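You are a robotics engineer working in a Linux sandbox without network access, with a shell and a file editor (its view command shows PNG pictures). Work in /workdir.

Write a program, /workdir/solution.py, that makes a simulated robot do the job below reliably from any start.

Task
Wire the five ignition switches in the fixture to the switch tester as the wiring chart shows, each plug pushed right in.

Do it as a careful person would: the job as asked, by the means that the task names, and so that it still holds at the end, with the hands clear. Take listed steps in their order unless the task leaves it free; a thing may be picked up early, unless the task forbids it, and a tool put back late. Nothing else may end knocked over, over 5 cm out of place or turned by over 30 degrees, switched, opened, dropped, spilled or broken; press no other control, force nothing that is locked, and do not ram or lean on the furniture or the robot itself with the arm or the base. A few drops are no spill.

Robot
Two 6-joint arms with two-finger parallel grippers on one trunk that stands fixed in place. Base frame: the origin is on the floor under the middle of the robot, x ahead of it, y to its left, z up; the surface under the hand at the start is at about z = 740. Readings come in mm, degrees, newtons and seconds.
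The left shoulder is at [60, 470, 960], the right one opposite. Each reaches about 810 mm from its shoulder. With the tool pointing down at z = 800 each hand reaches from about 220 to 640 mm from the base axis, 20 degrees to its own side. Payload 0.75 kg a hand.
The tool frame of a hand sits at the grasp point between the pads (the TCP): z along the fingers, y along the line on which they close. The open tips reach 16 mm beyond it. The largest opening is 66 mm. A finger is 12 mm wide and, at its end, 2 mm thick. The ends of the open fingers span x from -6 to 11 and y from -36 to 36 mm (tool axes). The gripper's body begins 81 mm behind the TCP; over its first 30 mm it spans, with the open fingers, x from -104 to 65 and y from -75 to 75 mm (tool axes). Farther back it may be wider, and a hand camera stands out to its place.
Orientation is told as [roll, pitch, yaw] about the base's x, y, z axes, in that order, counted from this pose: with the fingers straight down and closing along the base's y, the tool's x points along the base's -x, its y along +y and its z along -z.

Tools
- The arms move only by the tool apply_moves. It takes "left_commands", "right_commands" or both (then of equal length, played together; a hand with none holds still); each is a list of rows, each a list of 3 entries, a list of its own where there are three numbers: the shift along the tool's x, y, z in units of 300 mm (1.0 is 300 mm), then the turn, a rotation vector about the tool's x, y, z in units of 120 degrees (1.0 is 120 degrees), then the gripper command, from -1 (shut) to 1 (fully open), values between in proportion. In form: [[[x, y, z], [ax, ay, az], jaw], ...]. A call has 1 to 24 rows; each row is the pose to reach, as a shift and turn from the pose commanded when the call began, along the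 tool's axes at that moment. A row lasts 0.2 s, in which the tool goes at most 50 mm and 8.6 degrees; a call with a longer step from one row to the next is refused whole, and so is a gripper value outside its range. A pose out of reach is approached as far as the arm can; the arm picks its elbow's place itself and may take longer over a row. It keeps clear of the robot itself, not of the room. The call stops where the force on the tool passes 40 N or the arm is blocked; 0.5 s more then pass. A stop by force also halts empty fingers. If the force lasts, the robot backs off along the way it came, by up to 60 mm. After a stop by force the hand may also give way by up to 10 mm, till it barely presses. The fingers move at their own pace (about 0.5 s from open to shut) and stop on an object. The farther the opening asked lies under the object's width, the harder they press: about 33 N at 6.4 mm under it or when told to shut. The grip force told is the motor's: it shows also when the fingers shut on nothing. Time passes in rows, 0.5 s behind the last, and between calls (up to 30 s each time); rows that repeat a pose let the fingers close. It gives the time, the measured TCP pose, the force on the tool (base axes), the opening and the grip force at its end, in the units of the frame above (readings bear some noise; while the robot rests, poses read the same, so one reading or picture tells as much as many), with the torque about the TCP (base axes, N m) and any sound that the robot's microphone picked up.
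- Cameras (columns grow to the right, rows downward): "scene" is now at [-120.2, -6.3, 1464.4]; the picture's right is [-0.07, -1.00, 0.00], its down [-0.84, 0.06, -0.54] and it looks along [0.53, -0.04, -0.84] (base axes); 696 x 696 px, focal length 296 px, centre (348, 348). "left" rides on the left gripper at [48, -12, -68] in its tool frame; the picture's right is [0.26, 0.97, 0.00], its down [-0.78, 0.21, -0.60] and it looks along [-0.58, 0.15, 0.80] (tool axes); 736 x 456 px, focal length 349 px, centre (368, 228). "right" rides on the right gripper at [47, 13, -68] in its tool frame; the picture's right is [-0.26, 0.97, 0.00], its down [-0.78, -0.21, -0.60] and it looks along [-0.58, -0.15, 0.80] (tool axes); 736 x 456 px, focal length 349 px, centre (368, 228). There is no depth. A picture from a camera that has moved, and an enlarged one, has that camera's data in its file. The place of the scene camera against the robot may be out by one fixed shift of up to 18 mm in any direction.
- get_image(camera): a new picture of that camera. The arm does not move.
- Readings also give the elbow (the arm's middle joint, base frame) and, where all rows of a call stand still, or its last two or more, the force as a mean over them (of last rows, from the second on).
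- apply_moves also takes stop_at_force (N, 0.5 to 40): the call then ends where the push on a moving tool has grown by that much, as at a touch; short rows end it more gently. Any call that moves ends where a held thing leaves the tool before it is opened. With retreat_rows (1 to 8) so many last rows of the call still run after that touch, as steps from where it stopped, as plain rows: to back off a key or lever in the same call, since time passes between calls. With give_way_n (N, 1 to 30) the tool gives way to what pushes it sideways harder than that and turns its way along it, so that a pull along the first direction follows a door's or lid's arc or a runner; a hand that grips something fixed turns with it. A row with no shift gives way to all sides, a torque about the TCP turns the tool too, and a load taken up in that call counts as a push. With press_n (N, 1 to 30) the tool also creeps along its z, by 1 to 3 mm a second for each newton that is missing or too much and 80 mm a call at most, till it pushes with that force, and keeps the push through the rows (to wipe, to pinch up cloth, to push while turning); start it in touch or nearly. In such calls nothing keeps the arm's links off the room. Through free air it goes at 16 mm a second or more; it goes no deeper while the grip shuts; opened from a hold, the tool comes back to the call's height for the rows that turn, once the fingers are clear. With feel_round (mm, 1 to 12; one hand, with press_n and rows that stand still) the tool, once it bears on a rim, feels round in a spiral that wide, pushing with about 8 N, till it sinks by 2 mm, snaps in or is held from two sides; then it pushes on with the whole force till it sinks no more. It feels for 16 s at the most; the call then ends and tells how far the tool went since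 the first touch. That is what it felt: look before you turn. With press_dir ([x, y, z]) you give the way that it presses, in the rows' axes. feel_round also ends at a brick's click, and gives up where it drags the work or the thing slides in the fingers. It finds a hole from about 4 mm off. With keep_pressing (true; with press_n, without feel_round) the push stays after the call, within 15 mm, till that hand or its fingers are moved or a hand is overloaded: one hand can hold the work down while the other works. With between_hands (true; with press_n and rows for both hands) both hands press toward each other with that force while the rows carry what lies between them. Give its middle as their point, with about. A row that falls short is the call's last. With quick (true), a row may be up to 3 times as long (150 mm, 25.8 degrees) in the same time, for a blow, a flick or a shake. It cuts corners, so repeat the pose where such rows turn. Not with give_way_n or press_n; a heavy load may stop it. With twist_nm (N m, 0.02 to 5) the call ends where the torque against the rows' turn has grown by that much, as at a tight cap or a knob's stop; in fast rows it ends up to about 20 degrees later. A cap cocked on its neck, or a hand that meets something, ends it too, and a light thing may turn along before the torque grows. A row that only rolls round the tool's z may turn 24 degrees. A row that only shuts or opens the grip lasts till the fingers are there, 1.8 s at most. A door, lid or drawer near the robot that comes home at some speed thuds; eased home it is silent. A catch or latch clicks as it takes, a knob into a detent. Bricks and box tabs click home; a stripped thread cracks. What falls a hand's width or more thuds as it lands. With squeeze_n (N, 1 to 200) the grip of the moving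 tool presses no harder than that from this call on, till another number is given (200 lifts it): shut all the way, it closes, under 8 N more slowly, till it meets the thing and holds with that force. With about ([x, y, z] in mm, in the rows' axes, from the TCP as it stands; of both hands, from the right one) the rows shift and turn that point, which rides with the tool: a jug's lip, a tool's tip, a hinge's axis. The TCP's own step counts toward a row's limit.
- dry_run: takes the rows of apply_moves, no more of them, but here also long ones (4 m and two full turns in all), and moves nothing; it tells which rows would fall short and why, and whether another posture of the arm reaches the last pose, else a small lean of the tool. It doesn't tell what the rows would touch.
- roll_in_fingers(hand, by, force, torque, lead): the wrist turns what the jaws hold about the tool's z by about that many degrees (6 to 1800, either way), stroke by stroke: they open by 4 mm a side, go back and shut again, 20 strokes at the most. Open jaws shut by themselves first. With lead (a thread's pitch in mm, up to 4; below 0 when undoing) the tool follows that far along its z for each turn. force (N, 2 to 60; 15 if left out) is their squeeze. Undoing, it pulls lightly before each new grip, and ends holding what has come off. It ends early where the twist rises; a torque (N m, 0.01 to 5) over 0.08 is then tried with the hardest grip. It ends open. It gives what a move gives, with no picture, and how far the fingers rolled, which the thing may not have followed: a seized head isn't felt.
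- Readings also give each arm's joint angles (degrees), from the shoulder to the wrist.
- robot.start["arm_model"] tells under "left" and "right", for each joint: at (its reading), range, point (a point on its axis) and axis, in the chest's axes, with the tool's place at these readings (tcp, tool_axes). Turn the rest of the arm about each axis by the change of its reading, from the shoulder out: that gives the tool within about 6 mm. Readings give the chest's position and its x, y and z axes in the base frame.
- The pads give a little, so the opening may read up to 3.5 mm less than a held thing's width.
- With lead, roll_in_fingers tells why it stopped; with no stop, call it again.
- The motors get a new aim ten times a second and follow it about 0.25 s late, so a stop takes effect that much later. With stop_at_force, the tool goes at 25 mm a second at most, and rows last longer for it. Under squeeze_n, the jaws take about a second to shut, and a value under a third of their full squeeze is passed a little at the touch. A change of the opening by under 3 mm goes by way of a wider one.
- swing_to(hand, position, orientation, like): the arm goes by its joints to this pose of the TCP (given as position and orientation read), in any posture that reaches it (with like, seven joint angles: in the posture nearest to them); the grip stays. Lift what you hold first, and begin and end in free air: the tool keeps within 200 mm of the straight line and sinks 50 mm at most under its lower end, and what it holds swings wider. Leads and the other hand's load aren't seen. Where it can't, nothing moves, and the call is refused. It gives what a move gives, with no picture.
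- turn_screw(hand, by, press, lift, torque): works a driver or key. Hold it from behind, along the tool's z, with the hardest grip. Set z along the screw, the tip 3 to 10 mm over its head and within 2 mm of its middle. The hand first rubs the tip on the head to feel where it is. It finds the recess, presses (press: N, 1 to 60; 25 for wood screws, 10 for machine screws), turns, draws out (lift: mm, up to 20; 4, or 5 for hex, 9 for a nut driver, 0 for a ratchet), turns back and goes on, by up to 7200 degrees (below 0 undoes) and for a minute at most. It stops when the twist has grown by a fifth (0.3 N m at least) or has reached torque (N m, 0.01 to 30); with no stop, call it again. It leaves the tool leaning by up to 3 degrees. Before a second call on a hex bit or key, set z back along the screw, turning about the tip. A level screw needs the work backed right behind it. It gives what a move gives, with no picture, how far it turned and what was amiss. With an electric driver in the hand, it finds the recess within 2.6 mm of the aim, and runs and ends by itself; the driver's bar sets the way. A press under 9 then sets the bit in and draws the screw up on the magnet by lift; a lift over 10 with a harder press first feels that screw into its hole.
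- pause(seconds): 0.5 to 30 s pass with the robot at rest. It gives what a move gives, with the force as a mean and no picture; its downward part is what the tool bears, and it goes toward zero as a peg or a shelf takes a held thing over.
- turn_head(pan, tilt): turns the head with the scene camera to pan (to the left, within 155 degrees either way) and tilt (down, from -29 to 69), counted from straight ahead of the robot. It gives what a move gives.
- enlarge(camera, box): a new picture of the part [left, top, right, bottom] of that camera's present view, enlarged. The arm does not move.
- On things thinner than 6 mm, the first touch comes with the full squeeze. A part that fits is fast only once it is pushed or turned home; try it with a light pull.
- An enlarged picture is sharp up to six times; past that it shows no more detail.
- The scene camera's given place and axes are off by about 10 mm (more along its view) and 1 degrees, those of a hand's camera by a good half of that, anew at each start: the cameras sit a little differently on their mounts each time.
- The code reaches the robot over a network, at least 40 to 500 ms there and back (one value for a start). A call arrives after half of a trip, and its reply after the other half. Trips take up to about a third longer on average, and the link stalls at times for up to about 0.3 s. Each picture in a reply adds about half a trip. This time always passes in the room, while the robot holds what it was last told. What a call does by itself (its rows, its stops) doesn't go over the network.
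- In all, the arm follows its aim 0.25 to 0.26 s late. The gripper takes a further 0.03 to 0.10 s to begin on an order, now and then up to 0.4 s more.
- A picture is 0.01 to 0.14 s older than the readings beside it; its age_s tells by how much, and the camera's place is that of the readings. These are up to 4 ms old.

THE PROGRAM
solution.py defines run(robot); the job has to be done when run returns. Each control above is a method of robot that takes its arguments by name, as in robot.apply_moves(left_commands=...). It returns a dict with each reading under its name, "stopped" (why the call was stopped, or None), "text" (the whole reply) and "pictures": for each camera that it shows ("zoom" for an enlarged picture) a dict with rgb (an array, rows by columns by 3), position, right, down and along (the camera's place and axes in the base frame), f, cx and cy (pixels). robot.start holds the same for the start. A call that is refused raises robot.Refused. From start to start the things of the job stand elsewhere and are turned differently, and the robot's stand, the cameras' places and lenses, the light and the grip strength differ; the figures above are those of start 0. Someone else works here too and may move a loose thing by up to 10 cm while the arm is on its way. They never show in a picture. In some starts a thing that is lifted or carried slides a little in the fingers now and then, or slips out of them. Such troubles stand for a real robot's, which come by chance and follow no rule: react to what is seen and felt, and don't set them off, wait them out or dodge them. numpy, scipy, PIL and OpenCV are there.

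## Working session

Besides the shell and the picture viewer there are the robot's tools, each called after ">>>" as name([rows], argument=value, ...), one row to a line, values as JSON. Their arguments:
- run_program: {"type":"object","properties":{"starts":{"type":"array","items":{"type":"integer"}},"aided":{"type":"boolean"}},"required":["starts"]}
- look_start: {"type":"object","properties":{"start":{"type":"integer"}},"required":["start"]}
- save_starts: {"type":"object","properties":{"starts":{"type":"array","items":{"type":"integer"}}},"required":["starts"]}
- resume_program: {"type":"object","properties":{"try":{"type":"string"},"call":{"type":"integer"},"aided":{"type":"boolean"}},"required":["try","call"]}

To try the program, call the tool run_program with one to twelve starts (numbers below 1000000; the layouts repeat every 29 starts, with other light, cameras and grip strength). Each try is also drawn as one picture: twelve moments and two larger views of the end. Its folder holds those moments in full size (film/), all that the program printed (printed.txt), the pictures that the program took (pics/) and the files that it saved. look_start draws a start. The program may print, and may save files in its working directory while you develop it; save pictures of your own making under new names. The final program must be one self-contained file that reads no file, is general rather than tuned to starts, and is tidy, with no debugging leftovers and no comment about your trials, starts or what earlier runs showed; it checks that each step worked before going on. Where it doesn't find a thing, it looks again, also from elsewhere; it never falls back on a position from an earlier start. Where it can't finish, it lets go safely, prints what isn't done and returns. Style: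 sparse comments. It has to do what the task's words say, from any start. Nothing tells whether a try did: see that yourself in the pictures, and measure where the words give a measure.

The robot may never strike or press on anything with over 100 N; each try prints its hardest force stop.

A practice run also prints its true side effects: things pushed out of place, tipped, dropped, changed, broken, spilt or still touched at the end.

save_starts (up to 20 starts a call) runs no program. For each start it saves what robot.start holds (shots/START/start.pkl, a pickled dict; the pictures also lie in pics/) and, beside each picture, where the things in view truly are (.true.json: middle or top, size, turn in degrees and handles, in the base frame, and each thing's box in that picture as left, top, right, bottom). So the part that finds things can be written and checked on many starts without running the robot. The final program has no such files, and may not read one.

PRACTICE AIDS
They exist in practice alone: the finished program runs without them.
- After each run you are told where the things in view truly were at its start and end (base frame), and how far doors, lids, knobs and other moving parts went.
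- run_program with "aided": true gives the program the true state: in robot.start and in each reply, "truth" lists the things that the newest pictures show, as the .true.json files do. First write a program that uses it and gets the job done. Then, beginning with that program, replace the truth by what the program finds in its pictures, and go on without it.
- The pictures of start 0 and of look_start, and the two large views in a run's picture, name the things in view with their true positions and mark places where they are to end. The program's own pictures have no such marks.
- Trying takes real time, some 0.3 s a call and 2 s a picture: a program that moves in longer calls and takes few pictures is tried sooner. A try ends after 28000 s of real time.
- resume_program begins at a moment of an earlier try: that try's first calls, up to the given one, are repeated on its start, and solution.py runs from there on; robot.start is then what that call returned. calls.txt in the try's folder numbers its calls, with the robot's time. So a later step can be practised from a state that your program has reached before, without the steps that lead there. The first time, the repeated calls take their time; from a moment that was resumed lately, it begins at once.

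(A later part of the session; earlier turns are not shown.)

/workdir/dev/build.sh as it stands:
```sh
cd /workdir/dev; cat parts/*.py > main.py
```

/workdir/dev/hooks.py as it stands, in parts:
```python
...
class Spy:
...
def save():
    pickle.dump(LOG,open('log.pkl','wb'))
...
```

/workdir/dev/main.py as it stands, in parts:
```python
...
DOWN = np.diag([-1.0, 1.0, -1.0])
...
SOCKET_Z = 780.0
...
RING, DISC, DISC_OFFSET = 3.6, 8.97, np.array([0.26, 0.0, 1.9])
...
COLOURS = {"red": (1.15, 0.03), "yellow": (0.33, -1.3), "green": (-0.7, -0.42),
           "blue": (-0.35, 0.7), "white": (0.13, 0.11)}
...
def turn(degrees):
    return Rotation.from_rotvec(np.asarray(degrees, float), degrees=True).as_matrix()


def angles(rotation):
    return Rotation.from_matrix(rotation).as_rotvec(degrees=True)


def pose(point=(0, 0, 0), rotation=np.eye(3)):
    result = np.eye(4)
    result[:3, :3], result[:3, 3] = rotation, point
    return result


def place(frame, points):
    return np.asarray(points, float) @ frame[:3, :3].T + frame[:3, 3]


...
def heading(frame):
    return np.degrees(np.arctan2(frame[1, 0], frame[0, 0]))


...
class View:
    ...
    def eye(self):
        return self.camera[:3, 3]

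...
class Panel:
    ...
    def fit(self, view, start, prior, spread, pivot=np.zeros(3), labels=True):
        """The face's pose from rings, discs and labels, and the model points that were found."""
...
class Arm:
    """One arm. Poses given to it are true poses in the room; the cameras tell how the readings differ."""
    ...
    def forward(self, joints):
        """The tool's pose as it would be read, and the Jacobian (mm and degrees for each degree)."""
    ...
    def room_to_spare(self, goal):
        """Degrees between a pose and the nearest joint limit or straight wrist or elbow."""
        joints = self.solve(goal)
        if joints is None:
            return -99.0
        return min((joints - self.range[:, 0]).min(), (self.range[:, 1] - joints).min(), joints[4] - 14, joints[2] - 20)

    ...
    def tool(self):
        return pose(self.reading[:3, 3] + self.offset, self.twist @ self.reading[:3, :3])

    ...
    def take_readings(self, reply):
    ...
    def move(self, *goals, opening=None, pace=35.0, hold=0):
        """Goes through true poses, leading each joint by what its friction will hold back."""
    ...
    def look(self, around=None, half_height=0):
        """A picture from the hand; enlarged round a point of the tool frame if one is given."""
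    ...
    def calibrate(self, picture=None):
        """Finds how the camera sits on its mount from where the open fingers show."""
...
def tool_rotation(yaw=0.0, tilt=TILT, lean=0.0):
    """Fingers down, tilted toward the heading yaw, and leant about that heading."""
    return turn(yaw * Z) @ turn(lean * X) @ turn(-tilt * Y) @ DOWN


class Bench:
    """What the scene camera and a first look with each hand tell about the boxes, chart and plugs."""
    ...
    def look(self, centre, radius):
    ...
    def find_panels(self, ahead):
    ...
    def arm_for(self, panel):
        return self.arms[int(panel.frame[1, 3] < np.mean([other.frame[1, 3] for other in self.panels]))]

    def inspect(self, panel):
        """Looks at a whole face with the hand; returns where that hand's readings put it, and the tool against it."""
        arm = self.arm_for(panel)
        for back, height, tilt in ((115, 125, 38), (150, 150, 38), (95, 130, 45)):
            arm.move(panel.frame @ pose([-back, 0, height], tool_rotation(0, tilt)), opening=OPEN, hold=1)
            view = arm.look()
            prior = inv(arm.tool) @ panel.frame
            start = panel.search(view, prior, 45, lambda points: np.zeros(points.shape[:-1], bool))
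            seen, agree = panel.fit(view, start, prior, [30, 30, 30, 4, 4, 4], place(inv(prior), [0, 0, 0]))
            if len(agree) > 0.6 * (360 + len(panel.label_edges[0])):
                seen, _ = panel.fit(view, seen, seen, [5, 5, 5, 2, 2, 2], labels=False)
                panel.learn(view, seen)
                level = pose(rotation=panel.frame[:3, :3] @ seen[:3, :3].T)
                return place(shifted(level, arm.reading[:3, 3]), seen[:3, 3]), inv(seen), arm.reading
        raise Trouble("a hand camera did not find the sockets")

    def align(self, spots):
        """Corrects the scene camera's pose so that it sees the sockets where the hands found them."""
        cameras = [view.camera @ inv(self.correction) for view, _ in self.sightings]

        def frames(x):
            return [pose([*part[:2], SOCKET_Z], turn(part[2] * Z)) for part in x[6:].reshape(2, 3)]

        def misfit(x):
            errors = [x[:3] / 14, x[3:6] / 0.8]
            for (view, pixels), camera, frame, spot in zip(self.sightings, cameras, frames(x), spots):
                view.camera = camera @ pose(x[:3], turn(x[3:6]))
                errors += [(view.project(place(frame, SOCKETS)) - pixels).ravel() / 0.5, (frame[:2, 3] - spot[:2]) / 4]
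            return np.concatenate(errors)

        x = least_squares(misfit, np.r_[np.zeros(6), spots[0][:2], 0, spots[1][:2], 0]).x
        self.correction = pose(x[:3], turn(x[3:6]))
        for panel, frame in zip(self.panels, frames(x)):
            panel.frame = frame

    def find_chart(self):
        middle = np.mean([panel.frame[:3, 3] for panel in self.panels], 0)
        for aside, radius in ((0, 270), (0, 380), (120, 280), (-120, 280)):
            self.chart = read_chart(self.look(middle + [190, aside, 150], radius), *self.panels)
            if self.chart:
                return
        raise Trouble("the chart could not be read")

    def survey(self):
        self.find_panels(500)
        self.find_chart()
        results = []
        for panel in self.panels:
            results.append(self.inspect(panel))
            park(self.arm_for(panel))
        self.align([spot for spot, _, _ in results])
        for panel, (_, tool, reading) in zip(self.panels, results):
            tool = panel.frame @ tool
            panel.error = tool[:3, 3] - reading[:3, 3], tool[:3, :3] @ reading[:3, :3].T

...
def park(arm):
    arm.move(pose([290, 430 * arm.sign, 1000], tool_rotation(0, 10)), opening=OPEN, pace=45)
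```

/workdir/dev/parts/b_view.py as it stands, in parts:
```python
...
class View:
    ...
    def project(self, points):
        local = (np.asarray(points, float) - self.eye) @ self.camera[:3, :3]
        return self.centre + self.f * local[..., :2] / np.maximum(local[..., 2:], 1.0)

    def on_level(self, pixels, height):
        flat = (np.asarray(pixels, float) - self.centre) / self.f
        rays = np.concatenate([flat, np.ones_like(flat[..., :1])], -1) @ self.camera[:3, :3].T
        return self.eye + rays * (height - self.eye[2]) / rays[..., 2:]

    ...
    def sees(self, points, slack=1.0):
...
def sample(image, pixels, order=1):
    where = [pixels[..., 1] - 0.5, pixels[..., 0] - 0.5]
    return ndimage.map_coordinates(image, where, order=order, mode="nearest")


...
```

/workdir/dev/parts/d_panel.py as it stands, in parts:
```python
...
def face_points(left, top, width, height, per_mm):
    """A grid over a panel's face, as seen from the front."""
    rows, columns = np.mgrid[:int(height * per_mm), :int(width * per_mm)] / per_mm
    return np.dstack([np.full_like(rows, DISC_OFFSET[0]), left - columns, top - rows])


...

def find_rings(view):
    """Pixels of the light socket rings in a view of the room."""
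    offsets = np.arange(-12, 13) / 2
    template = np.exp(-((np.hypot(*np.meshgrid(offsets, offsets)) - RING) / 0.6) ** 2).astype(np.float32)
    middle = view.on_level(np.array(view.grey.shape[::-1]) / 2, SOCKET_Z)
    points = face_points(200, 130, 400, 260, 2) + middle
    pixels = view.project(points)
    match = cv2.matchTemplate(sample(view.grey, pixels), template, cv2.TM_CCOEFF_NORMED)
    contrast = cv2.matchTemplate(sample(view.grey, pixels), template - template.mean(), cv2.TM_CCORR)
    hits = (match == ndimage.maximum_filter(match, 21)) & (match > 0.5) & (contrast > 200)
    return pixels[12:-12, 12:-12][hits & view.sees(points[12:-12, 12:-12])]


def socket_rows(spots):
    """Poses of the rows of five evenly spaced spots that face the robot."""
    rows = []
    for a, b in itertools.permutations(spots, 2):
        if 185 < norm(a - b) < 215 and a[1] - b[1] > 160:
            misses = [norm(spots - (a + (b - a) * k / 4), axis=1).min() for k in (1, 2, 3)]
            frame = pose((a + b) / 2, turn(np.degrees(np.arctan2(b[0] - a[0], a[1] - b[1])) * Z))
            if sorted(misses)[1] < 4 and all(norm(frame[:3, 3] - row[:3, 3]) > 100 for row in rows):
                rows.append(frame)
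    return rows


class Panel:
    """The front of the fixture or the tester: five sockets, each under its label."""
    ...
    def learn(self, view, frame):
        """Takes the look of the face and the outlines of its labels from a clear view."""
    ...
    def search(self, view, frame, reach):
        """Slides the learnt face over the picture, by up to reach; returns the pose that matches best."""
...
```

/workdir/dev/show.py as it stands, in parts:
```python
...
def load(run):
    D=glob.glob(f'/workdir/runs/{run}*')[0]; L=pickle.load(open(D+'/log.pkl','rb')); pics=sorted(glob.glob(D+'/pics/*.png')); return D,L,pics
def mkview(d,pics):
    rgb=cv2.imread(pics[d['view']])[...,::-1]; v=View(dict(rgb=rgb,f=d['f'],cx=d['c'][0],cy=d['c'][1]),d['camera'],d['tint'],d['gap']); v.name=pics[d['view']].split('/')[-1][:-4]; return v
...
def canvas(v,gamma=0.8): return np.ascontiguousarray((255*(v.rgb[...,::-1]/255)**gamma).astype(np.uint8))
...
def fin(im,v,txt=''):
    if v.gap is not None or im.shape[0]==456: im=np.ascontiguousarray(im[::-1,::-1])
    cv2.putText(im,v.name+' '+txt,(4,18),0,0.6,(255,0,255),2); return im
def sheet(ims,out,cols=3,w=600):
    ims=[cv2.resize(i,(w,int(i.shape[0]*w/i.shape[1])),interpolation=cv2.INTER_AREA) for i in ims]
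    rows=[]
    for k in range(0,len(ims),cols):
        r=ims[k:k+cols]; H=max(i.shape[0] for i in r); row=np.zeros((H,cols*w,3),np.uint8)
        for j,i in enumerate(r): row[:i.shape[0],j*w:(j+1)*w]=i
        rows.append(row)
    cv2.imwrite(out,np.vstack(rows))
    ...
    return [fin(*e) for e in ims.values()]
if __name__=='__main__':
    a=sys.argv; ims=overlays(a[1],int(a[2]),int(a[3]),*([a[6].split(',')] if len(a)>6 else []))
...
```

```bash
cd /workdir/dev && cat >> show.py <<'E'
def truth(start):
    import json
    T=json.load(open(f'/workdir/shots/{start%29}/pics/000_scene.true.json'))['things']
    out={}
    for x in T:
        if x['name'] in ('switch fixture','switch tester'):
            h=(x['yaw']+180)%180-90; R=turn(h*Z); out[x['name'].split()[1]]=pose(np.r_[x['centre'][:2],780]-45*R[:,0],R)
    out['plugs']={c:[np.array(x['centre']) for x in T if x['name']==c+' plug'] for c in COLOURS}
    return out
def reading(r,side): return pose(r[side+'_position'],Rotation.from_euler('xyz',r[side+'_orientation'],degrees=True).as_matrix()@DOWN)
E
python - <<'E'
s=open('/workdir/dev/show.py').read()
a=s.index("if __name__"); b=s.index("def truth")
open('/workdir/dev/show.py','w').write(s[:a]+s[b:]+s[a:b])
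import json
print([x['name'] for x in json.load(open('/workdir/shots/12/pics/000_scene.true.json'))['things']][15:])
E
cat > t2.py <<'E'
from show import *
np.set_printoptions(precision=1,suppress=True,linewidth=200)
for run,st in (('006_start12',12),('006_start2',2),('006_start11',11)):
    D,L,pics=load(run); T=truth(st); Ps=[]
    for name,a,k,r,t in L:
        if name=='call' and 'time' in r: last=r
        if name=='fit' and a[1]['gap'] is None:
            P=Panel(np.eye(4)); P.learn(mkview(a[1],pics),r[0]); Ps.append(P)
            F=T['tester' if P.light else 'fixture']; print(run,'scene err',r[0][:3,3]-F[:3,3],angles(r[0][:3,:3]@F[:3,:3].T))
        if name=='fit' and a[1]['gap'] is not None and k.get('labels',True):
            light=a[0]['panel']['light']; P=[p for p in Ps if p.light==light][0]
            v=mkview(a[1],pics); prior=a[3]
            start=P.search(v,prior,55)
            r=P.fit(v,start,prior,[30,30,30,4,4,4],place(inv(prior),[0,0,0]))
            if len(r[1])<400: continue
            F=T['tester' if light else 'fixture']; tool=F@inv(r[0]); R=reading(last,'right' if light else 'left')
            print('   tool true-read',tool[:3,3]-R[:3,3],angles(tool[:3,:3]@R[:3,:3].T),len(r[1]))
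E
python t2.py
```

```text
['switch fixture']
006_start12 scene err [-2.2 -3.8 30.7] [-0.2 -2.2  0.5]Traceback (most recent call last):
  File "/workdir/dev/t2.py", line 9, in <module>
    F=T['tester' if P.light else 'fixture']; print(run,'scene err',r[0][:3,3]-F[:3,3],angles(r[0][:3,:3]@F[:3,:3].T))
      ~^^^^^^^^^^^^^^^^^^^^^^^^^^^^^^^^^^^^
KeyError: 'tester'
```

```bash
cd /workdir/dev && python - <<'E'
import json,glob
for s in (0,2,11,12):
  for c in ('scene','left','right'):
    J=json.load(open(f'/workdir/shots/{s}/pics/000_{c}.true.json'))
    print(s,c,J.keys(),[(x['name'],x['centre']) for x in J['things'] if 'plug' not in x['name'] and 'lead' not in x['name']])
E
cat ../runs/006_start11/printed.txt | head -8; sed -n 1,12p t1.py
```

```text
0 scene dict_keys(['time_s', 'things']) [('switch tester', [588.0, -130.0, 797.0])]
0 left dict_keys(['time_s', 'things']) [('switch tester', [588.0, -130.0, 797.0])]
0 right dict_keys(['time_s', 'things']) [('switch tester', [588.0, -130.0, 797.0])]
2 scene dict_keys(['time_s', 'things']) [('switch fixture', [538.0, 140.0, 797.0])]
2 left dict_keys(['time_s', 'things']) [('switch fixture', [538.0, 140.0, 797.0])]
2 right dict_keys(['time_s', 'things']) [('switch fixture', [538.0, 140.0, 797.0])]
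11 scene dict_keys(['time_s', 'things']) [('switch tester', [538.0, -180.0, 797.0])]
11 left dict_keys(['time_s', 'things']) [('switch tester', [538.0, -180.0, 797.0])]
11 right dict_keys(['time_s', 'things']) [('switch tester', [538.0, -180.0, 797.0])]
12 scene dict_keys(['time_s', 'things']) [('switch fixture', [505.0, 143.0, 797.0])]
12 left dict_keys(['time_s', 'things']) [('switch fixture', [505.0, 143.0, 797.0])]
12 right dict_keys(['time_s', 'things']) [('switch fixture', [505.0, 143.0, 797.0])]
True
True
{'red': (0, 1), 'yellow': (1, 0), 'green': (2, 3), 'blue': (3, 4), 'white': (4, 2)}
[455.9 143.8 780. ] 4.60294722240954 [-2.4 10.   3.4] [ 3.   3.6 -0.7]
[ 481.4 -180.2  780. ] 0.40003108046697805 [ 2.9 -8.8  4.4] [-3.1  2.7  0.2]
[-1.6 11.2  0.8] [-0.6  0.2  0.3]
red 1.0 [320.5 155.  746.5] 88 [-12.5  -2.    0.5]
red 1.0 [ 377.  -385.5  746.5] -84 [-10.   -2.5   0.5]
from main import *
import pickle,time
class R: pass
np.set_printoptions(precision=2,suppress=True,linewidth=200)
bad=0
for s in range(40):
    r=R(); r.start=pickle.load(open(f'/workdir/shots/{s}/start.pkl','rb'))
    o=[]
    for h in ('left','right'):
        a=Arm(r,h); m=a.mount.copy(); t=time.time(); ok=a.calibrate(r.start['pictures'][h]); o.append((ok,a.mount[:3,3]-m[:3,3],a.tint))
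        if s==0:
            for yaw in (0,90,-90,170,-120):
```

```bash
cd /workdir/dev && python - <<'E'
s=open('t2.py').read()
s=s.replace("F=T['tester' if P.light else 'fixture']; print","F=T.get('tester' if P.light else 'fixture'); F is None or print")
s=s.replace("F=T['tester' if light else 'fixture']; tool","F=T.get('tester' if light else 'fixture')\n            if F is None: continue\n            tool")
open('t2.py','w').write(s)
E
python t2.py
```

```text
006_start12 scene err [-2.2 -3.8 30.7] [-0.2 -2.2  0.5]
   tool true-read [12.8 -0.2  8.7] [ 3.4 -1.5 -1.8] 714
   tool true-read [14.1  0.8  9.9] [ 3.2 -1.7 -1.6] 642
006_start2 scene err [ 6.9 32.6 19.6] [ 0.9 -1.9  0.6]
   tool true-read [ 9.9 -6.2  7.6] [ 5.  -1.6 -5. ] 643
   tool true-read [12.9 -4.2  9.5] [ 4.9 -1.7 -4.5] 497
006_start11 scene err [ 3.9 -0.5 14.8] [-0.1 -1.   0.8]
   tool true-read [11.4 -7.3  2.6] [-3.3  1.4 -0.4] 798
```

```bash
cd /workdir/dev && python - <<'E'
p='parts/f_survey.py'; s=open(p).read()
s=s.replace("start = panel.search(view, prior, 45, lambda points: np.zeros(points.shape[:-1], bool))","start = panel.search(view, prior, 55)")
s=s.replace("((115, 125, 38), (150, 150, 38), (95, 130, 45))","((125, 105, 34), (150, 130, 30), (110, 130, 25))")
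s=s.replace("def align(self, spots):","def align(self, spots, doubt):")
s=s.replace("(frame[:2, 3] - spot[:2]) / 4]","(frame[:2, 3] - spot[:2]) / doubt]")
s=s.replace("""        self.find_chart()
""","""        self.align([panel.frame[:3, 3] for panel in self.panels], 500)
        self.find_chart()
""")
s=s.replace("self.align([spot for spot, _, _ in results])","self.align([spot for spot, _, _ in results], 6)")
open(p,'w').write(s)
E
sh build.sh; cat > ../solution.py <<'E'
import sys; sys.path.insert(0,'/workdir/dev')
import hooks, traceback
from main import *
import main as M
def job(robot):
    arms=[Arm(robot,s) for s in ('left','right')]
    for a in arms: a.calibrate(robot.start['pictures'][a.side]); park(a)
    b=Bench(robot,arms)
    b.find_panels(500); b.align([p.frame[:3,3] for p in b.panels],500)
    for p in b.panels: print(p.frame[:3,3],heading(p.frame))
    for p in b.panels:
        arm=b.arm_for(p); b.inspect(p)
        for back,h,tilt in ((100,40,45),(60,25,45),(75,60,27),(45,30,27)):
            g=p.frame@pose([-back,0,h],tool_rotation(0,tilt)); print(arm.room_to_spare(g))
            if arm.room_to_spare(g)<0: continue
            arm.move(g,hold=1); v=arm.look(); prior=inv(arm.tool)@p.frame
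            st=p.search(v,prior,45); p.fit(v,st,prior,[30,30,30,4,4,4],place(inv(prior),[0,0,0]))
        arm.move(p.frame@pose([-120,0,150],tool_rotation())); park(arm)
def run(robot):
    try: job(hooks.Spy(robot))
    except Exception: traceback.print_exc(file=sys.stdout)
    hooks.save()
E
```

```text
(no output)
```

>>> run_program(starts=[12,0])

```text
start 12: the program ran to its end; ended at 73 s after 31 calls; force stops 0; side effects: none; picture: runs/007_start12/film.png
truly, at the start (base frame, mm): red lead middle [403.0, -129.0, 743.0]; red plug middle [438.0, 139.0, 748.0], turned 165.0 degrees; red plug middle [396.0, -401.0, 746.0], turned 19.0 degrees; yellow lead middle [432.0, -43.0, 743.0]; yellow plug middle [415.0, 228.0, 746.0], turned -63.0 degrees; yellow plug middle [448.0, -314.0, 746.0], turned -125.0 degrees; green lead middle [265.0, -92.0, 743.0]; green plug middle [252.0, 180.0, 746.0], turned -142.0 degrees; green plug middle [279.0, -363.0, 746.0], turned -67.0 degrees; blue lead middle [380.0, 62.0, 744.0]; blue plug middle [415.0, 331.0, 746.0], turned 14.0 degrees; blue plug middle [350.0, -207.0, 747.0], turned -95.0 degrees; white lead middle [345.0, -64.0, 744.0]; white plug middle [304.0, 199.0, 746.0], turned -175.0 degrees; white plug middle [420.0, -325.0, 747.0], turned -76.0 degrees; switch fixture middle [505.0, 143.0, 797.0], turned -85.0 degrees
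truly, at the end (base frame, mm): red lead middle [403.0, -129.0, 743.0]; red plug middle [438.0, 139.0, 748.0], turned 165.0 degrees; red plug middle [396.0, -401.0, 746.0], turned 19.0 degrees; yellow lead middle [432.0, -43.0, 743.0]; yellow plug middle [415.0, 228.0, 746.0], turned -63.0 degrees; yellow plug middle [448.0, -314.0, 746.0], turned -125.0 degrees; green lead middle [265.0, -92.0, 743.0]; green plug middle [252.0, 180.0, 746.0], turned -142.0 degrees; green plug middle [279.0, -363.0, 746.0], turned -67.0 degrees; blue lead middle [380.0, 62.0, 744.0]; blue plug middle [415.0, 331.0, 746.0], turned 14.0 degrees; blue plug middle [350.0, -207.0, 747.0], turned -95.0 degrees; white lead middle [345.0, -64.0, 744.0]; white plug middle [304.0, 199.0, 746.0], turned -175.0 degrees; white plug middle [420.0, -325.0, 747.0], turned -76.0 degrees; dial hub middle [333.0, -550.0, 745.0], turned -90.0 degrees
[448.5 140.4 780. ] 5.40382956372448
[ 484.5 -178.1  780. ] 0.45407755286147944
32.76123101448429
29.402504090168364
29.397336491477496
25.5938072115676
22.80623108324574
19.91127865597967
20.94884258419812
17.726225537178586

start 0: the program ran to its end; ended at 6 s after 6 calls; force stops 0; side effects: none; picture: runs/007_start0/film.png
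truly, at the start (base frame, mm): red lead middle [388.0, 70.0, 743.0]; red plug middle [382.0, 342.0, 746.0], turned -105.0 degrees; red plug middle [394.0, -202.0, 746.0], turned -41.0 degrees; yellow lead middle [468.0, -81.0, 743.0]; yellow plug middle [493.0, 190.0, 746.0], turned -77.0 degrees; yellow plug middle [442.0, -351.0, 746.0], turned -170.0 degrees; green lead middle [287.0, 65.0, 743.0]; green plug middle [315.0, 334.0, 746.0], turned -153.0 degrees; green plug middle [278.0, -206.0, 746.0], turned -82.0 degrees; blue lead middle [322.0, -15.0, 743.0]; blue plug middle [271.0, 250.0, 747.0], turned -74.0 degrees; blue plug middle [354.0, -284.0, 746.0], turned -148.0 degrees; white lead middle [436.0, 42.0, 743.0]; white plug middle [446.0, 313.0, 746.0], turned -146.0 degrees; white plug middle [426.0, -230.0, 746.0], turned -51.0 degrees; switch tester middle [588.0, -130.0, 797.0], turned -90.0 degrees
truly, at the end (base frame, mm): red lead middle [388.0, 70.0, 743.0]; red plug middle [382.0, 342.0, 746.0], turned -105.0 degrees; red plug middle [394.0, -202.0, 746.0], turned -41.0 degrees; yellow lead middle [468.0, -81.0, 743.0]; yellow plug middle [493.0, 190.0, 746.0], turned -77.0 degrees; yellow plug middle [442.0, -351.0, 746.0], turned -170.0 degrees; green lead middle [287.0, 65.0, 743.0]; green plug middle [315.0, 334.0, 746.0], turned -153.0 degrees; green plug middle [278.0, -206.0, 746.0], turned -82.0 degrees; blue lead middle [322.0, -15.0, 743.0]; blue plug middle [271.0, 250.0, 747.0], turned -74.0 degrees; blue plug middle [354.0, -284.0, 746.0], turned -148.0 degrees; white lead middle [436.0, 42.0, 743.0]; white plug middle [446.0, 313.0, 746.0], turned -146.0 degrees; white plug middle [426.0, -230.0, 746.0], turned -51.0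 degrees; dial hub middle [383.0, -500.0, 745.0], turned -90.0 degrees
Traceback (most recent call last):
  File "solution.py", line 20, in run
    try: job(hooks.Spy(robot))
         ~~~^^^^^^^^^^^^^^^^^^
  File "solution.py", line 9, in job
    b.find_panels(500); b.align([p.frame[:3,3] for p in b.panels],500)
    ~~~~~~~~~~~~~^^^^^
  File "/workdir/dev/main.py", line 768, in find_panels
    raise Trouble("the fixture and the tester were not found")
main.Trouble: the fixture and the tester were not found
```

```bash
cd /workdir/dev && cat > t3.py <<'E'
from show import *
np.set_printoptions(precision=1,suppress=True,linewidth=200)
D,L,pics=load(sys.argv[1]); ims=[]
for name,a,k,r,t in L:
    if name=='find_rings':
        v=mkview(a[0],pics); im=canvas(v)
        for u in r: cv2.circle(im,tuple(int(x) for x in u),9,(255,0,255),1)
        print(v.name,v.on_level(r,780)[:,:2].tolist().__len__(),v.on_level(r,780)[:,:2].round().tolist()); ims.append(fin(im,v))
    if name=='fit': print(len(r[1]))
sheet(ims,'/workdir/view/a.png',3,500)
E
python t3.py 007_start0
```

```text
003_zoom 8 [[574.0, 105.0], [573.0, 270.0], [569.0, 213.0], [554.0, 102.0], [551.0, 155.0], [550.0, 207.0], [548.0, 259.0], [546.0, 312.0]]
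004_zoom 3 [[574.0, 106.0], [554.0, 102.0], [552.0, 155.0]]
006_zoom 0 []
007_zoom 13 [[692.0, 118.0], [690.0, 177.0], [688.0, 236.0], [685.0, 295.0], [576.0, 215.0], [574.0, 106.0], [573.0, 269.0], [569.0, 213.0], [554.0, 102.0], [552.0, 155.0], [549.0, 207.0], [547.0, 259.0], [546.0, 312.0]]
358
```

View /workdir/view/a.png

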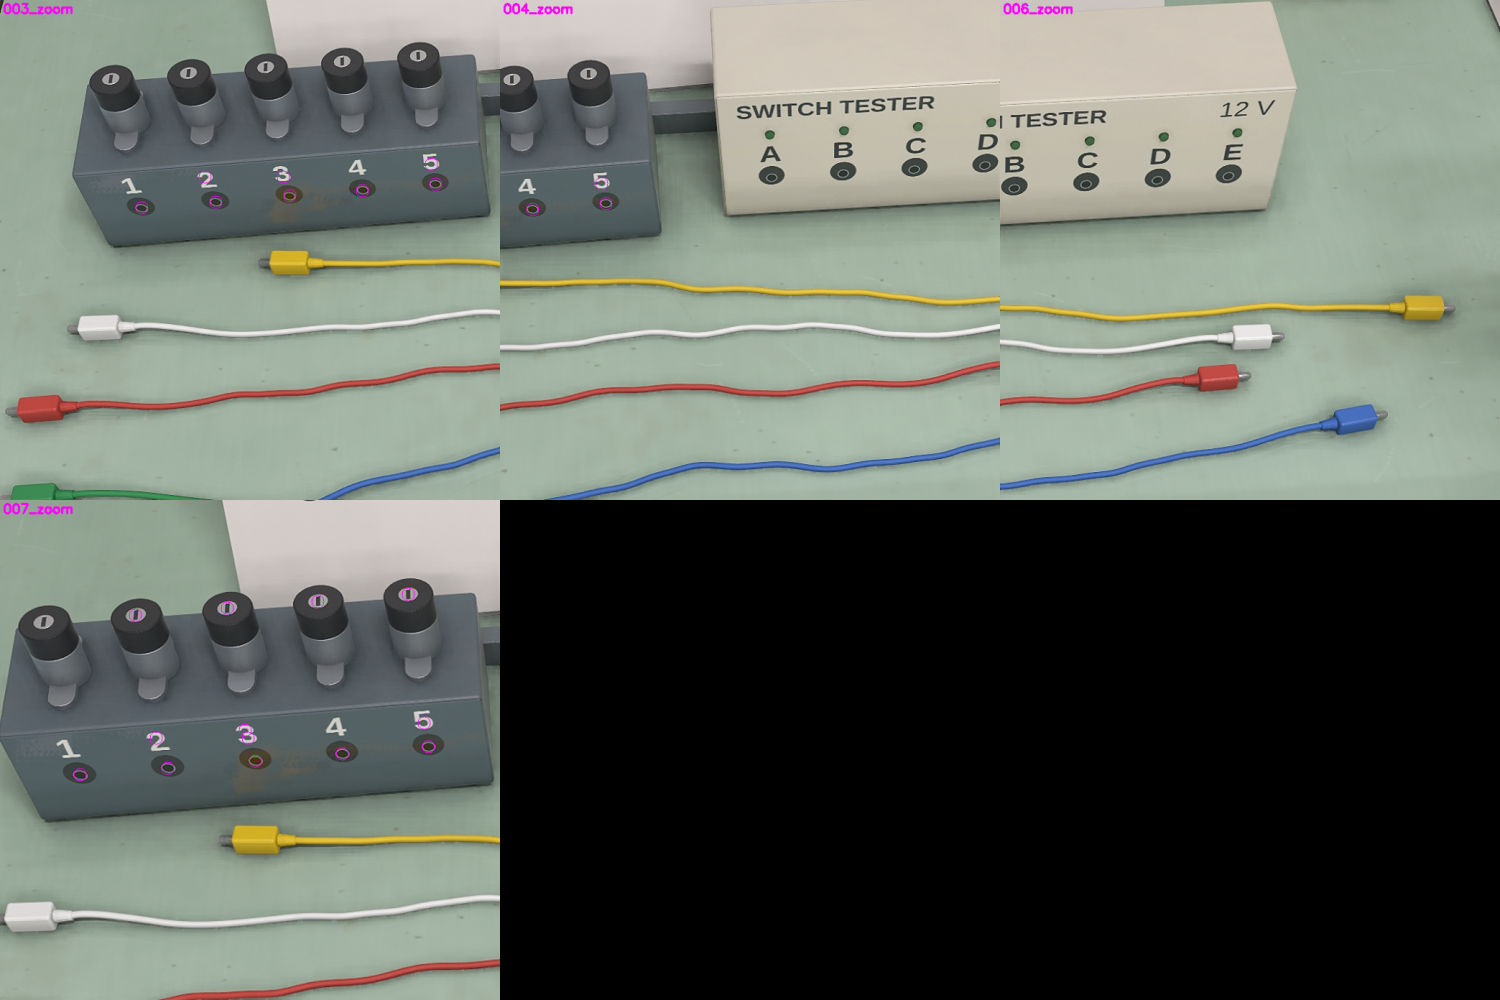

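```bash
cd /workdir/dev && python - <<'E'
p='parts/d_panel.py'; s=open(p).read()
a=s.index('def find_rings'); b=s.index('def socket_rows')
s=s[:a]+'''def find_rings(view):
    """Pixels of the thin light rings on dark ground in a view of the room."""
    points = face_points(200, 130, 400, 260, 2) + view.on_level(np.array(view.grey.shape[::-1]) / 2, SOCKET_Z)
    pixels = view.project(points)
    face = np.log(sample(cv2.GaussianBlur(view.grey, (0, 0), 0.5), pixels) + 30)

    def at(radius, angle):
        shift = np.float32([[1, 0, 2 * radius * np.cos(angle)], [0, 1, 2 * radius * np.sin(angle)]])
        return cv2.warpAffine(face, shift, face.shape[::-1], borderMode=cv2.BORDER_REPLICATE)

    ridges, grounds = [], []
    for angle in np.radians(np.arange(0, 360, 30)):
        grounds.append(np.maximum(at(RING - 1.9, angle), at(RING + 1.9, angle)))
        ridges.append(np.max([at(RING + slack, angle) for slack in (-0.4, 0, 0.4)], 0) - grounds[-1])
    score = np.sort(ridges, 0)[1:7].mean(0)
    hits = (score == ndimage.maximum_filter(score, 21)) & (score > 0.07) & (np.ptp(grounds, axis=0) < 0.5)
    return pixels[hits & view.sees(points)]


'''+s[b:]
open(p,'w').write(s)
E
sh build.sh; cat > t3.py <<'E'
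from show import *
import inspect
np.set_printoptions(precision=2,suppress=True,linewidth=200)
src=inspect.getsource(find_rings).replace("return pixels[hits & view.sees(points)]","h=hits & view.sees(points); return pixels[h],score[h],np.ptp(grounds,axis=0)[h]").replace('0.07','0.02').replace('< 0.5','<2')
exec(src)
for run in sys.argv[1:]:
  D,L,pics=load(run)
  for name,a,k,r,t in L:
    if name=='find_rings':
        v=mkview(a[0],pics); r,s,g=find_rings(v); o=np.argsort(-s)[:10]
        print(run,v.name,s[o],g[o])
E
python t3.py 007_start0 006_start2 006_start11 006_start12
```

```text
007_start0 003_zoom [0.5  0.49 0.47 0.46 0.46 0.45 0.32 0.28 0.23 0.02] [0.04 0.09 0.04 0.05 0.81 0.06 0.55 0.77 0.75 0.8 ]
007_start0 004_zoom [0.53 0.5  0.5  0.5  0.49 0.47 0.44 0.05 0.02 0.02] [0.12 0.11 0.07 0.07 0.07 0.17 0.78 0.35 0.9  0.74]
007_start0 006_zoom [0.48 0.47 0.45 0.45 0.05 0.03 0.03 0.02 0.02 0.02] [0.06 0.09 0.11 0.12 0.94 1.03 1.06 1.17 1.06 0.99]
007_start0 007_zoom [0.55 0.54 0.54 0.51 0.51 0.31 0.3  0.27 0.22 0.16] [0.09 0.08 0.05 0.09 0.06 0.77 0.78 0.76 0.77 0.89]
006_start2 004_zoom [0.59 0.56 0.54 0.54 0.53 0.32 0.25 0.2  0.17 0.03] [0.11 0.16 0.04 0.04 0.31 0.77 0.51 0.7  0.7  0.39]
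006_start2 005_zoom [0.54 0.54 0.54 0.53 0.53 0.34 0.05 0.04 0.02 0.02] [0.1  0.04 0.04 0.03 0.03 0.78 1.02 0.43 0.78 0.73]
006_start2 006_zoom [0.53 0.53 0.52 0.52 0.07 0.04 0.03 0.02 0.02] [0.05 0.05 0.03 0.04 0.95 1.03 1.05 0.91 1.01]
006_start2 007_zoom [0.52 0.5  0.48 0.47 0.47 0.31 0.27 0.25 0.21 0.14] [0.15 0.1  0.07 0.23 0.02 0.77 0.54 0.75 0.7  0.78]
006_start2 008_zoom [0.51 0.51 0.51 0.5  0.49 0.12 0.08 0.07 0.06 0.02] [0.08 0.06 0.05 0.06 0.06 0.9  0.77 1.06 0.82 0.9 ]
006_start11 004_zoom [0.53 0.52 0.5  0.49 0.24 0.24 0.22 0.07 0.07 0.05] [0.1  0.11 0.15 0.16 0.76 0.74 0.72 0.54 0.61 0.53]
006_start11 005_zoom [0.54 0.52 0.52 0.51 0.49 0.25 0.24 0.2  0.13 0.09] [0.1  0.15 0.12 0.11 0.07 0.75 0.69 0.76 0.46 0.74]
006_start11 006_zoom [0.53 0.51 0.5  0.5  0.41 0.08 0.06 0.06 0.05 0.05] [0.15 0.16 0.15 0.14 0.05 0.81 0.92 0.84 0.96 0.91]
006_start11 007_zoom [0.47 0.45 0.44 0.41 0.4  0.27 0.26 0.23 0.23 0.15] [0.22 0.12 0.11 0.07 0.04 0.72 0.74 0.64 0.74 0.66]
006_start11 008_zoom [0.54 0.5  0.49 0.48 0.44 0.06 0.06 0.06 0.04 0.02] [0.11 0.17 0.1  0.19 0.07 1.04 1.01 0.9  0.86 0.94]
006_start12 004_zoom [0.57 0.5  0.47 0.47 0.32 0.25 0.22 0.1  0.08 0.07] [0.17 0.08 0.15 0.07 0.62 0.78 0.76 0.71 0.78 0.66]
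006_start12 005_zoom [0.66 0.57 0.57 0.56 0.55 0.31 0.28 0.19 0.18 0.09] [0.18 0.08 0.09 0.08 0.05 0.73 0.71 0.81 0.77 0.66]
006_start12 006_zoom [0.57 0.57 0.57 0.56 0.56 0.05 0.03 0.03 0.02] [0.1  0.09 0.07 0.08 0.07 1.1  1.09 0.   1.09]
006_start12 007_zoom [0.6  0.54 0.5  0.5  0.47 0.3  0.26 0.24 0.23 0.17] [0.23 0.08 0.09 0.06 0.07 0.58 0.75 0.67 0.71 0.68]
006_start12 008_zoom [0.52 0.51 0.51 0.51 0.5  0.11 0.08 0.06 0.06 0.02] [0.2  0.11 0.1  0.03 0.17 1.05 1.02 0.98 1.07 1.13]
```

```bash
cd /workdir/dev && sed -i 's/(score > 0.07) \& (np.ptp(grounds, axis=0) < 0.5)/(score > 0.15) \& (np.ptp(grounds, axis=0) < 0.45)/' parts/d_panel.py && sh build.sh && cat > t2.py <<'E'
from show import *
np.set_printoptions(precision=1,suppress=True,linewidth=200)
D,L,pics=load('007_start12'); T=truth(12); T['tester']=pose([493,-180,780])
for name,a,k,r,t in L:
    if name=='call' and 'time' in r: last=r
    if name=='fit' and a[1]['gap'] is not None:
        light=a[0]['panel']['light']
        F=T['tester' if light else 'fixture']; tool=F@inv(r[0]); R=reading(last,'right' if light else 'left')
        v=mkview(a[1],pics); eye=place(inv(r[0]),v.eye)
        print(v.name,k,'true-read',tool[:3,3]-R[:3,3],angles(tool[:3,:3]@R[:3,:3].T),len(r[1]),'elev',round(np.degrees(np.arctan2(eye[2],-eye[0]))))
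E
python t2.py; python show.py 007_start12 10 99 3 600 fit
```

```text
011_left {} true-read [13.9  0.2 10.7] [ 3.2 -1.2 -2. ] 689 elev 32
011_left {'labels': False} true-read [14.9  0.3 11.2] [ 3.1 -0.8 -2.1] 359 elev 32
014_left {} true-read [13.1 -5.2 13.1] [ 2.4 -1.1 -2.5] 586 elev 19
016_left {} true-read [11.7 -5.8 10.6] [ 2.6 -1.3 -2.6] 363 elev 16
019_left {} true-read [11.5  1.3  6. ] [ 3.6  0.  -2.5] 428 elev 34
022_left {} true-read [9.6 0.9 4.9] [ 3.7 -0.  -2.5] 282 elev 28
027_right {} true-read [  6.3 -17.8  -0.9] [ 0.9  4.7 -6. ] 527 elev 34
027_right {'labels': False} true-read [ 10.7 -17.9   5. ] [ 0.8  7.3 -6. ] 261 elev 36
031_right {} true-read [ 13.8 -24.6   8.9] [ 0.2  8.  -7.1] 497 elev 25
033_right {} true-read [ 10.3 -25.5   5.5] [ 0.6  8.3 -6.9] 306 elev 23
036_right {} true-read [  6.6 -16.5   2.3] [ 1.4  7.  -5.8] 402 elev 38
038_right {} true-read [  5.3 -16.9   0.5] [ 1.2  6.9 -6.3] 311 elev 36
10
```

View /workdir/view/a.png

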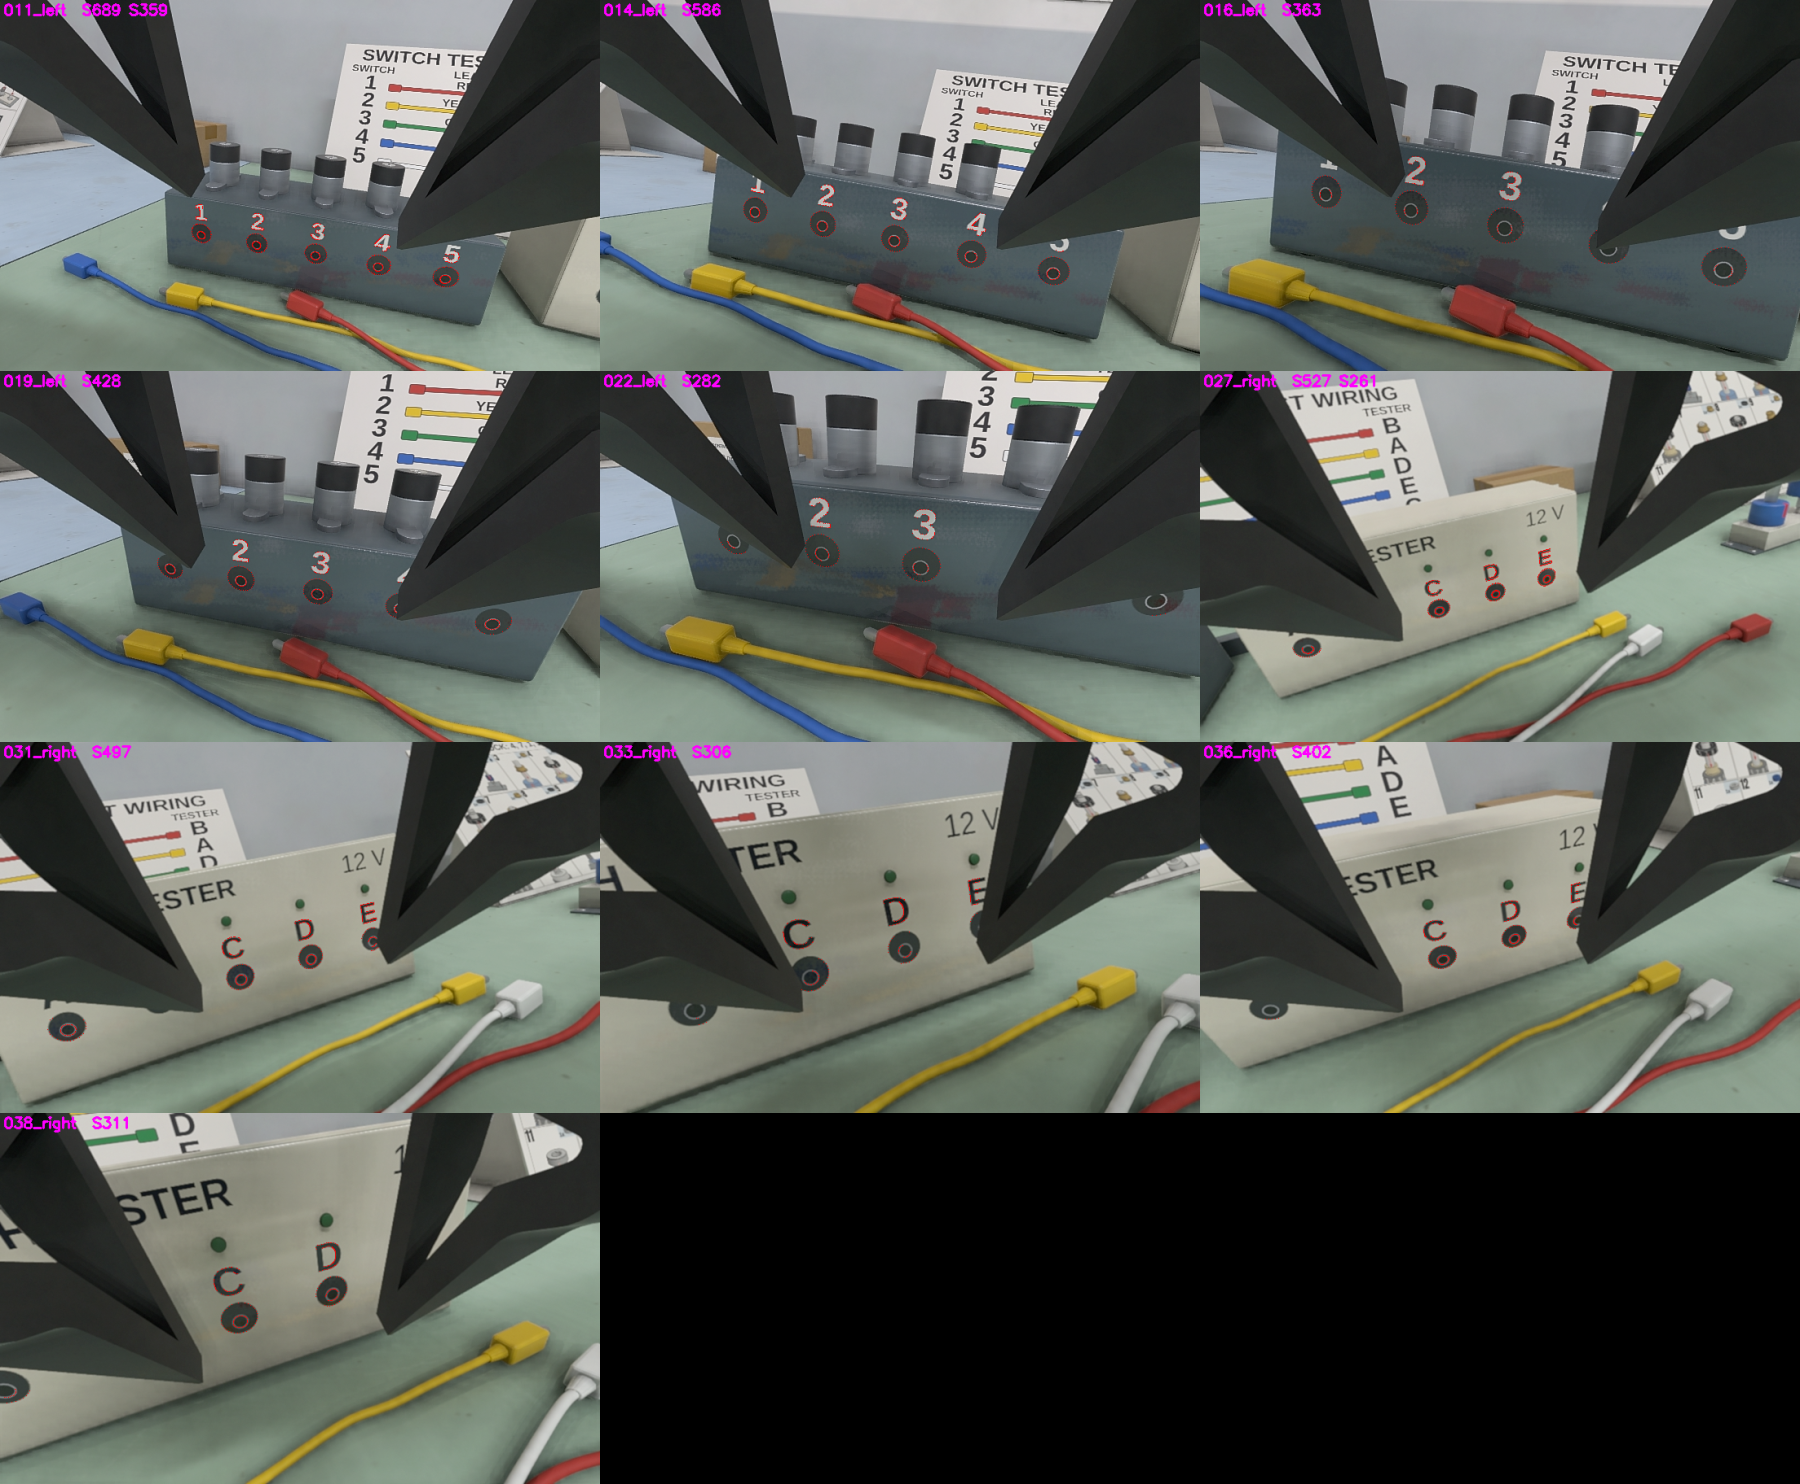

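```bash
cd /workdir/dev && cat > t4.py <<'E'
from show import *
np.set_printoptions(precision=1,suppress=True,linewidth=200)
D,L,pics=load('007_start12'); T=truth(12); T['tester']=pose([493,-180,780])
class R: start=pickle.load(open('/workdir/shots/12/start.pkl','rb'))
obs={'left':[],'right':[]}; arms={s:Arm(R,s) for s in obs}; seen=set()
for name,a,k,r,t in L:
    if name=='call' and 'time' in r: last=r
    if name=='fit' and a[1]['gap'] is not None and not k:
        light=a[0]['panel']['light']; s='right' if light else 'left'
        F=T['tester' if light else 'fixture']; arms[s].take_readings(last)
        obs[s].append((arms[s].joints.copy(),F@inv(r[0]),F))
for s in obs:
    A=arms[s]
    def res(x):
        out=[]
        for q,tool,F in obs[s]:
            f=A.forward(q+x)[0]
            # express position error at the panel row
            p=place(inv(tool),F[:3,3])
            out.append(np.r_[place(f,p)-F[:3,3],angles(f[:3,:3]@tool[:3,:3].T)])
        return np.array(out)
    x=least_squares(lambda x:np.r_[(res(x)/[1,1,1,.4,1.5,.4]).ravel(),x/4],np.zeros(6)).x
    print(s,x); print(np.c_[[o[0] for o in obs[s]],res(x)])
E
python t4.py
```

```text
left [ 0.3  1.  -1.7 -3.4  2.6 -1.3]
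[[ 66.9  18.  110.3 -43.7  50.2 100.1  -0.6  -1.4   0.3   0.1  -1.8   0. ]
 [ 67.2  27.9 112.7 -67.1  46.5 124.2  -0.9  -0.2  -0.4   0.2  -2.5   0.2]
 [ 61.3  32.5 109.6 -71.   43.8 124.1  -0.3   0.9  -0.6   0.3  -2.1   0.3]
 [ 57.   24.3 105.  -35.9  43.   87.5   0.4   0.1   1.    0.1  -2.3   0.1]
 [ 53.4  30.4 101.8 -37.7  39.7  86.3   0.5   0.7  -0.    0.1  -2.    0. ]]
right [-2.6 -0.3 -0.   5.3  1.3 -0.8]
[[ 56.7  11.8 119.6 -46.7  39.   90.5  -1.2   0.5   0.2   0.   -1.5  -0.1]
 [ 58.1  23.8 121.2 -81.4  36.7 126.9  -0.4   0.4  -0.7  -0.1  -6.3   0. ]
 [ 51.7  29.2 116.7 -85.8  34.1 127.5   0.7  -0.5  -0.8  -0.2  -6.8  -0.3]
 [ 48.5  21.1 110.6 -36.3  35.2  75.2   0.1  -0.1   0.3  -0.1  -3.9  -0.1]
 [ 45.   28.1 105.5 -37.   31.9  73.6   0.1  -0.5   0.5   0.1  -4.    0.2]]
```

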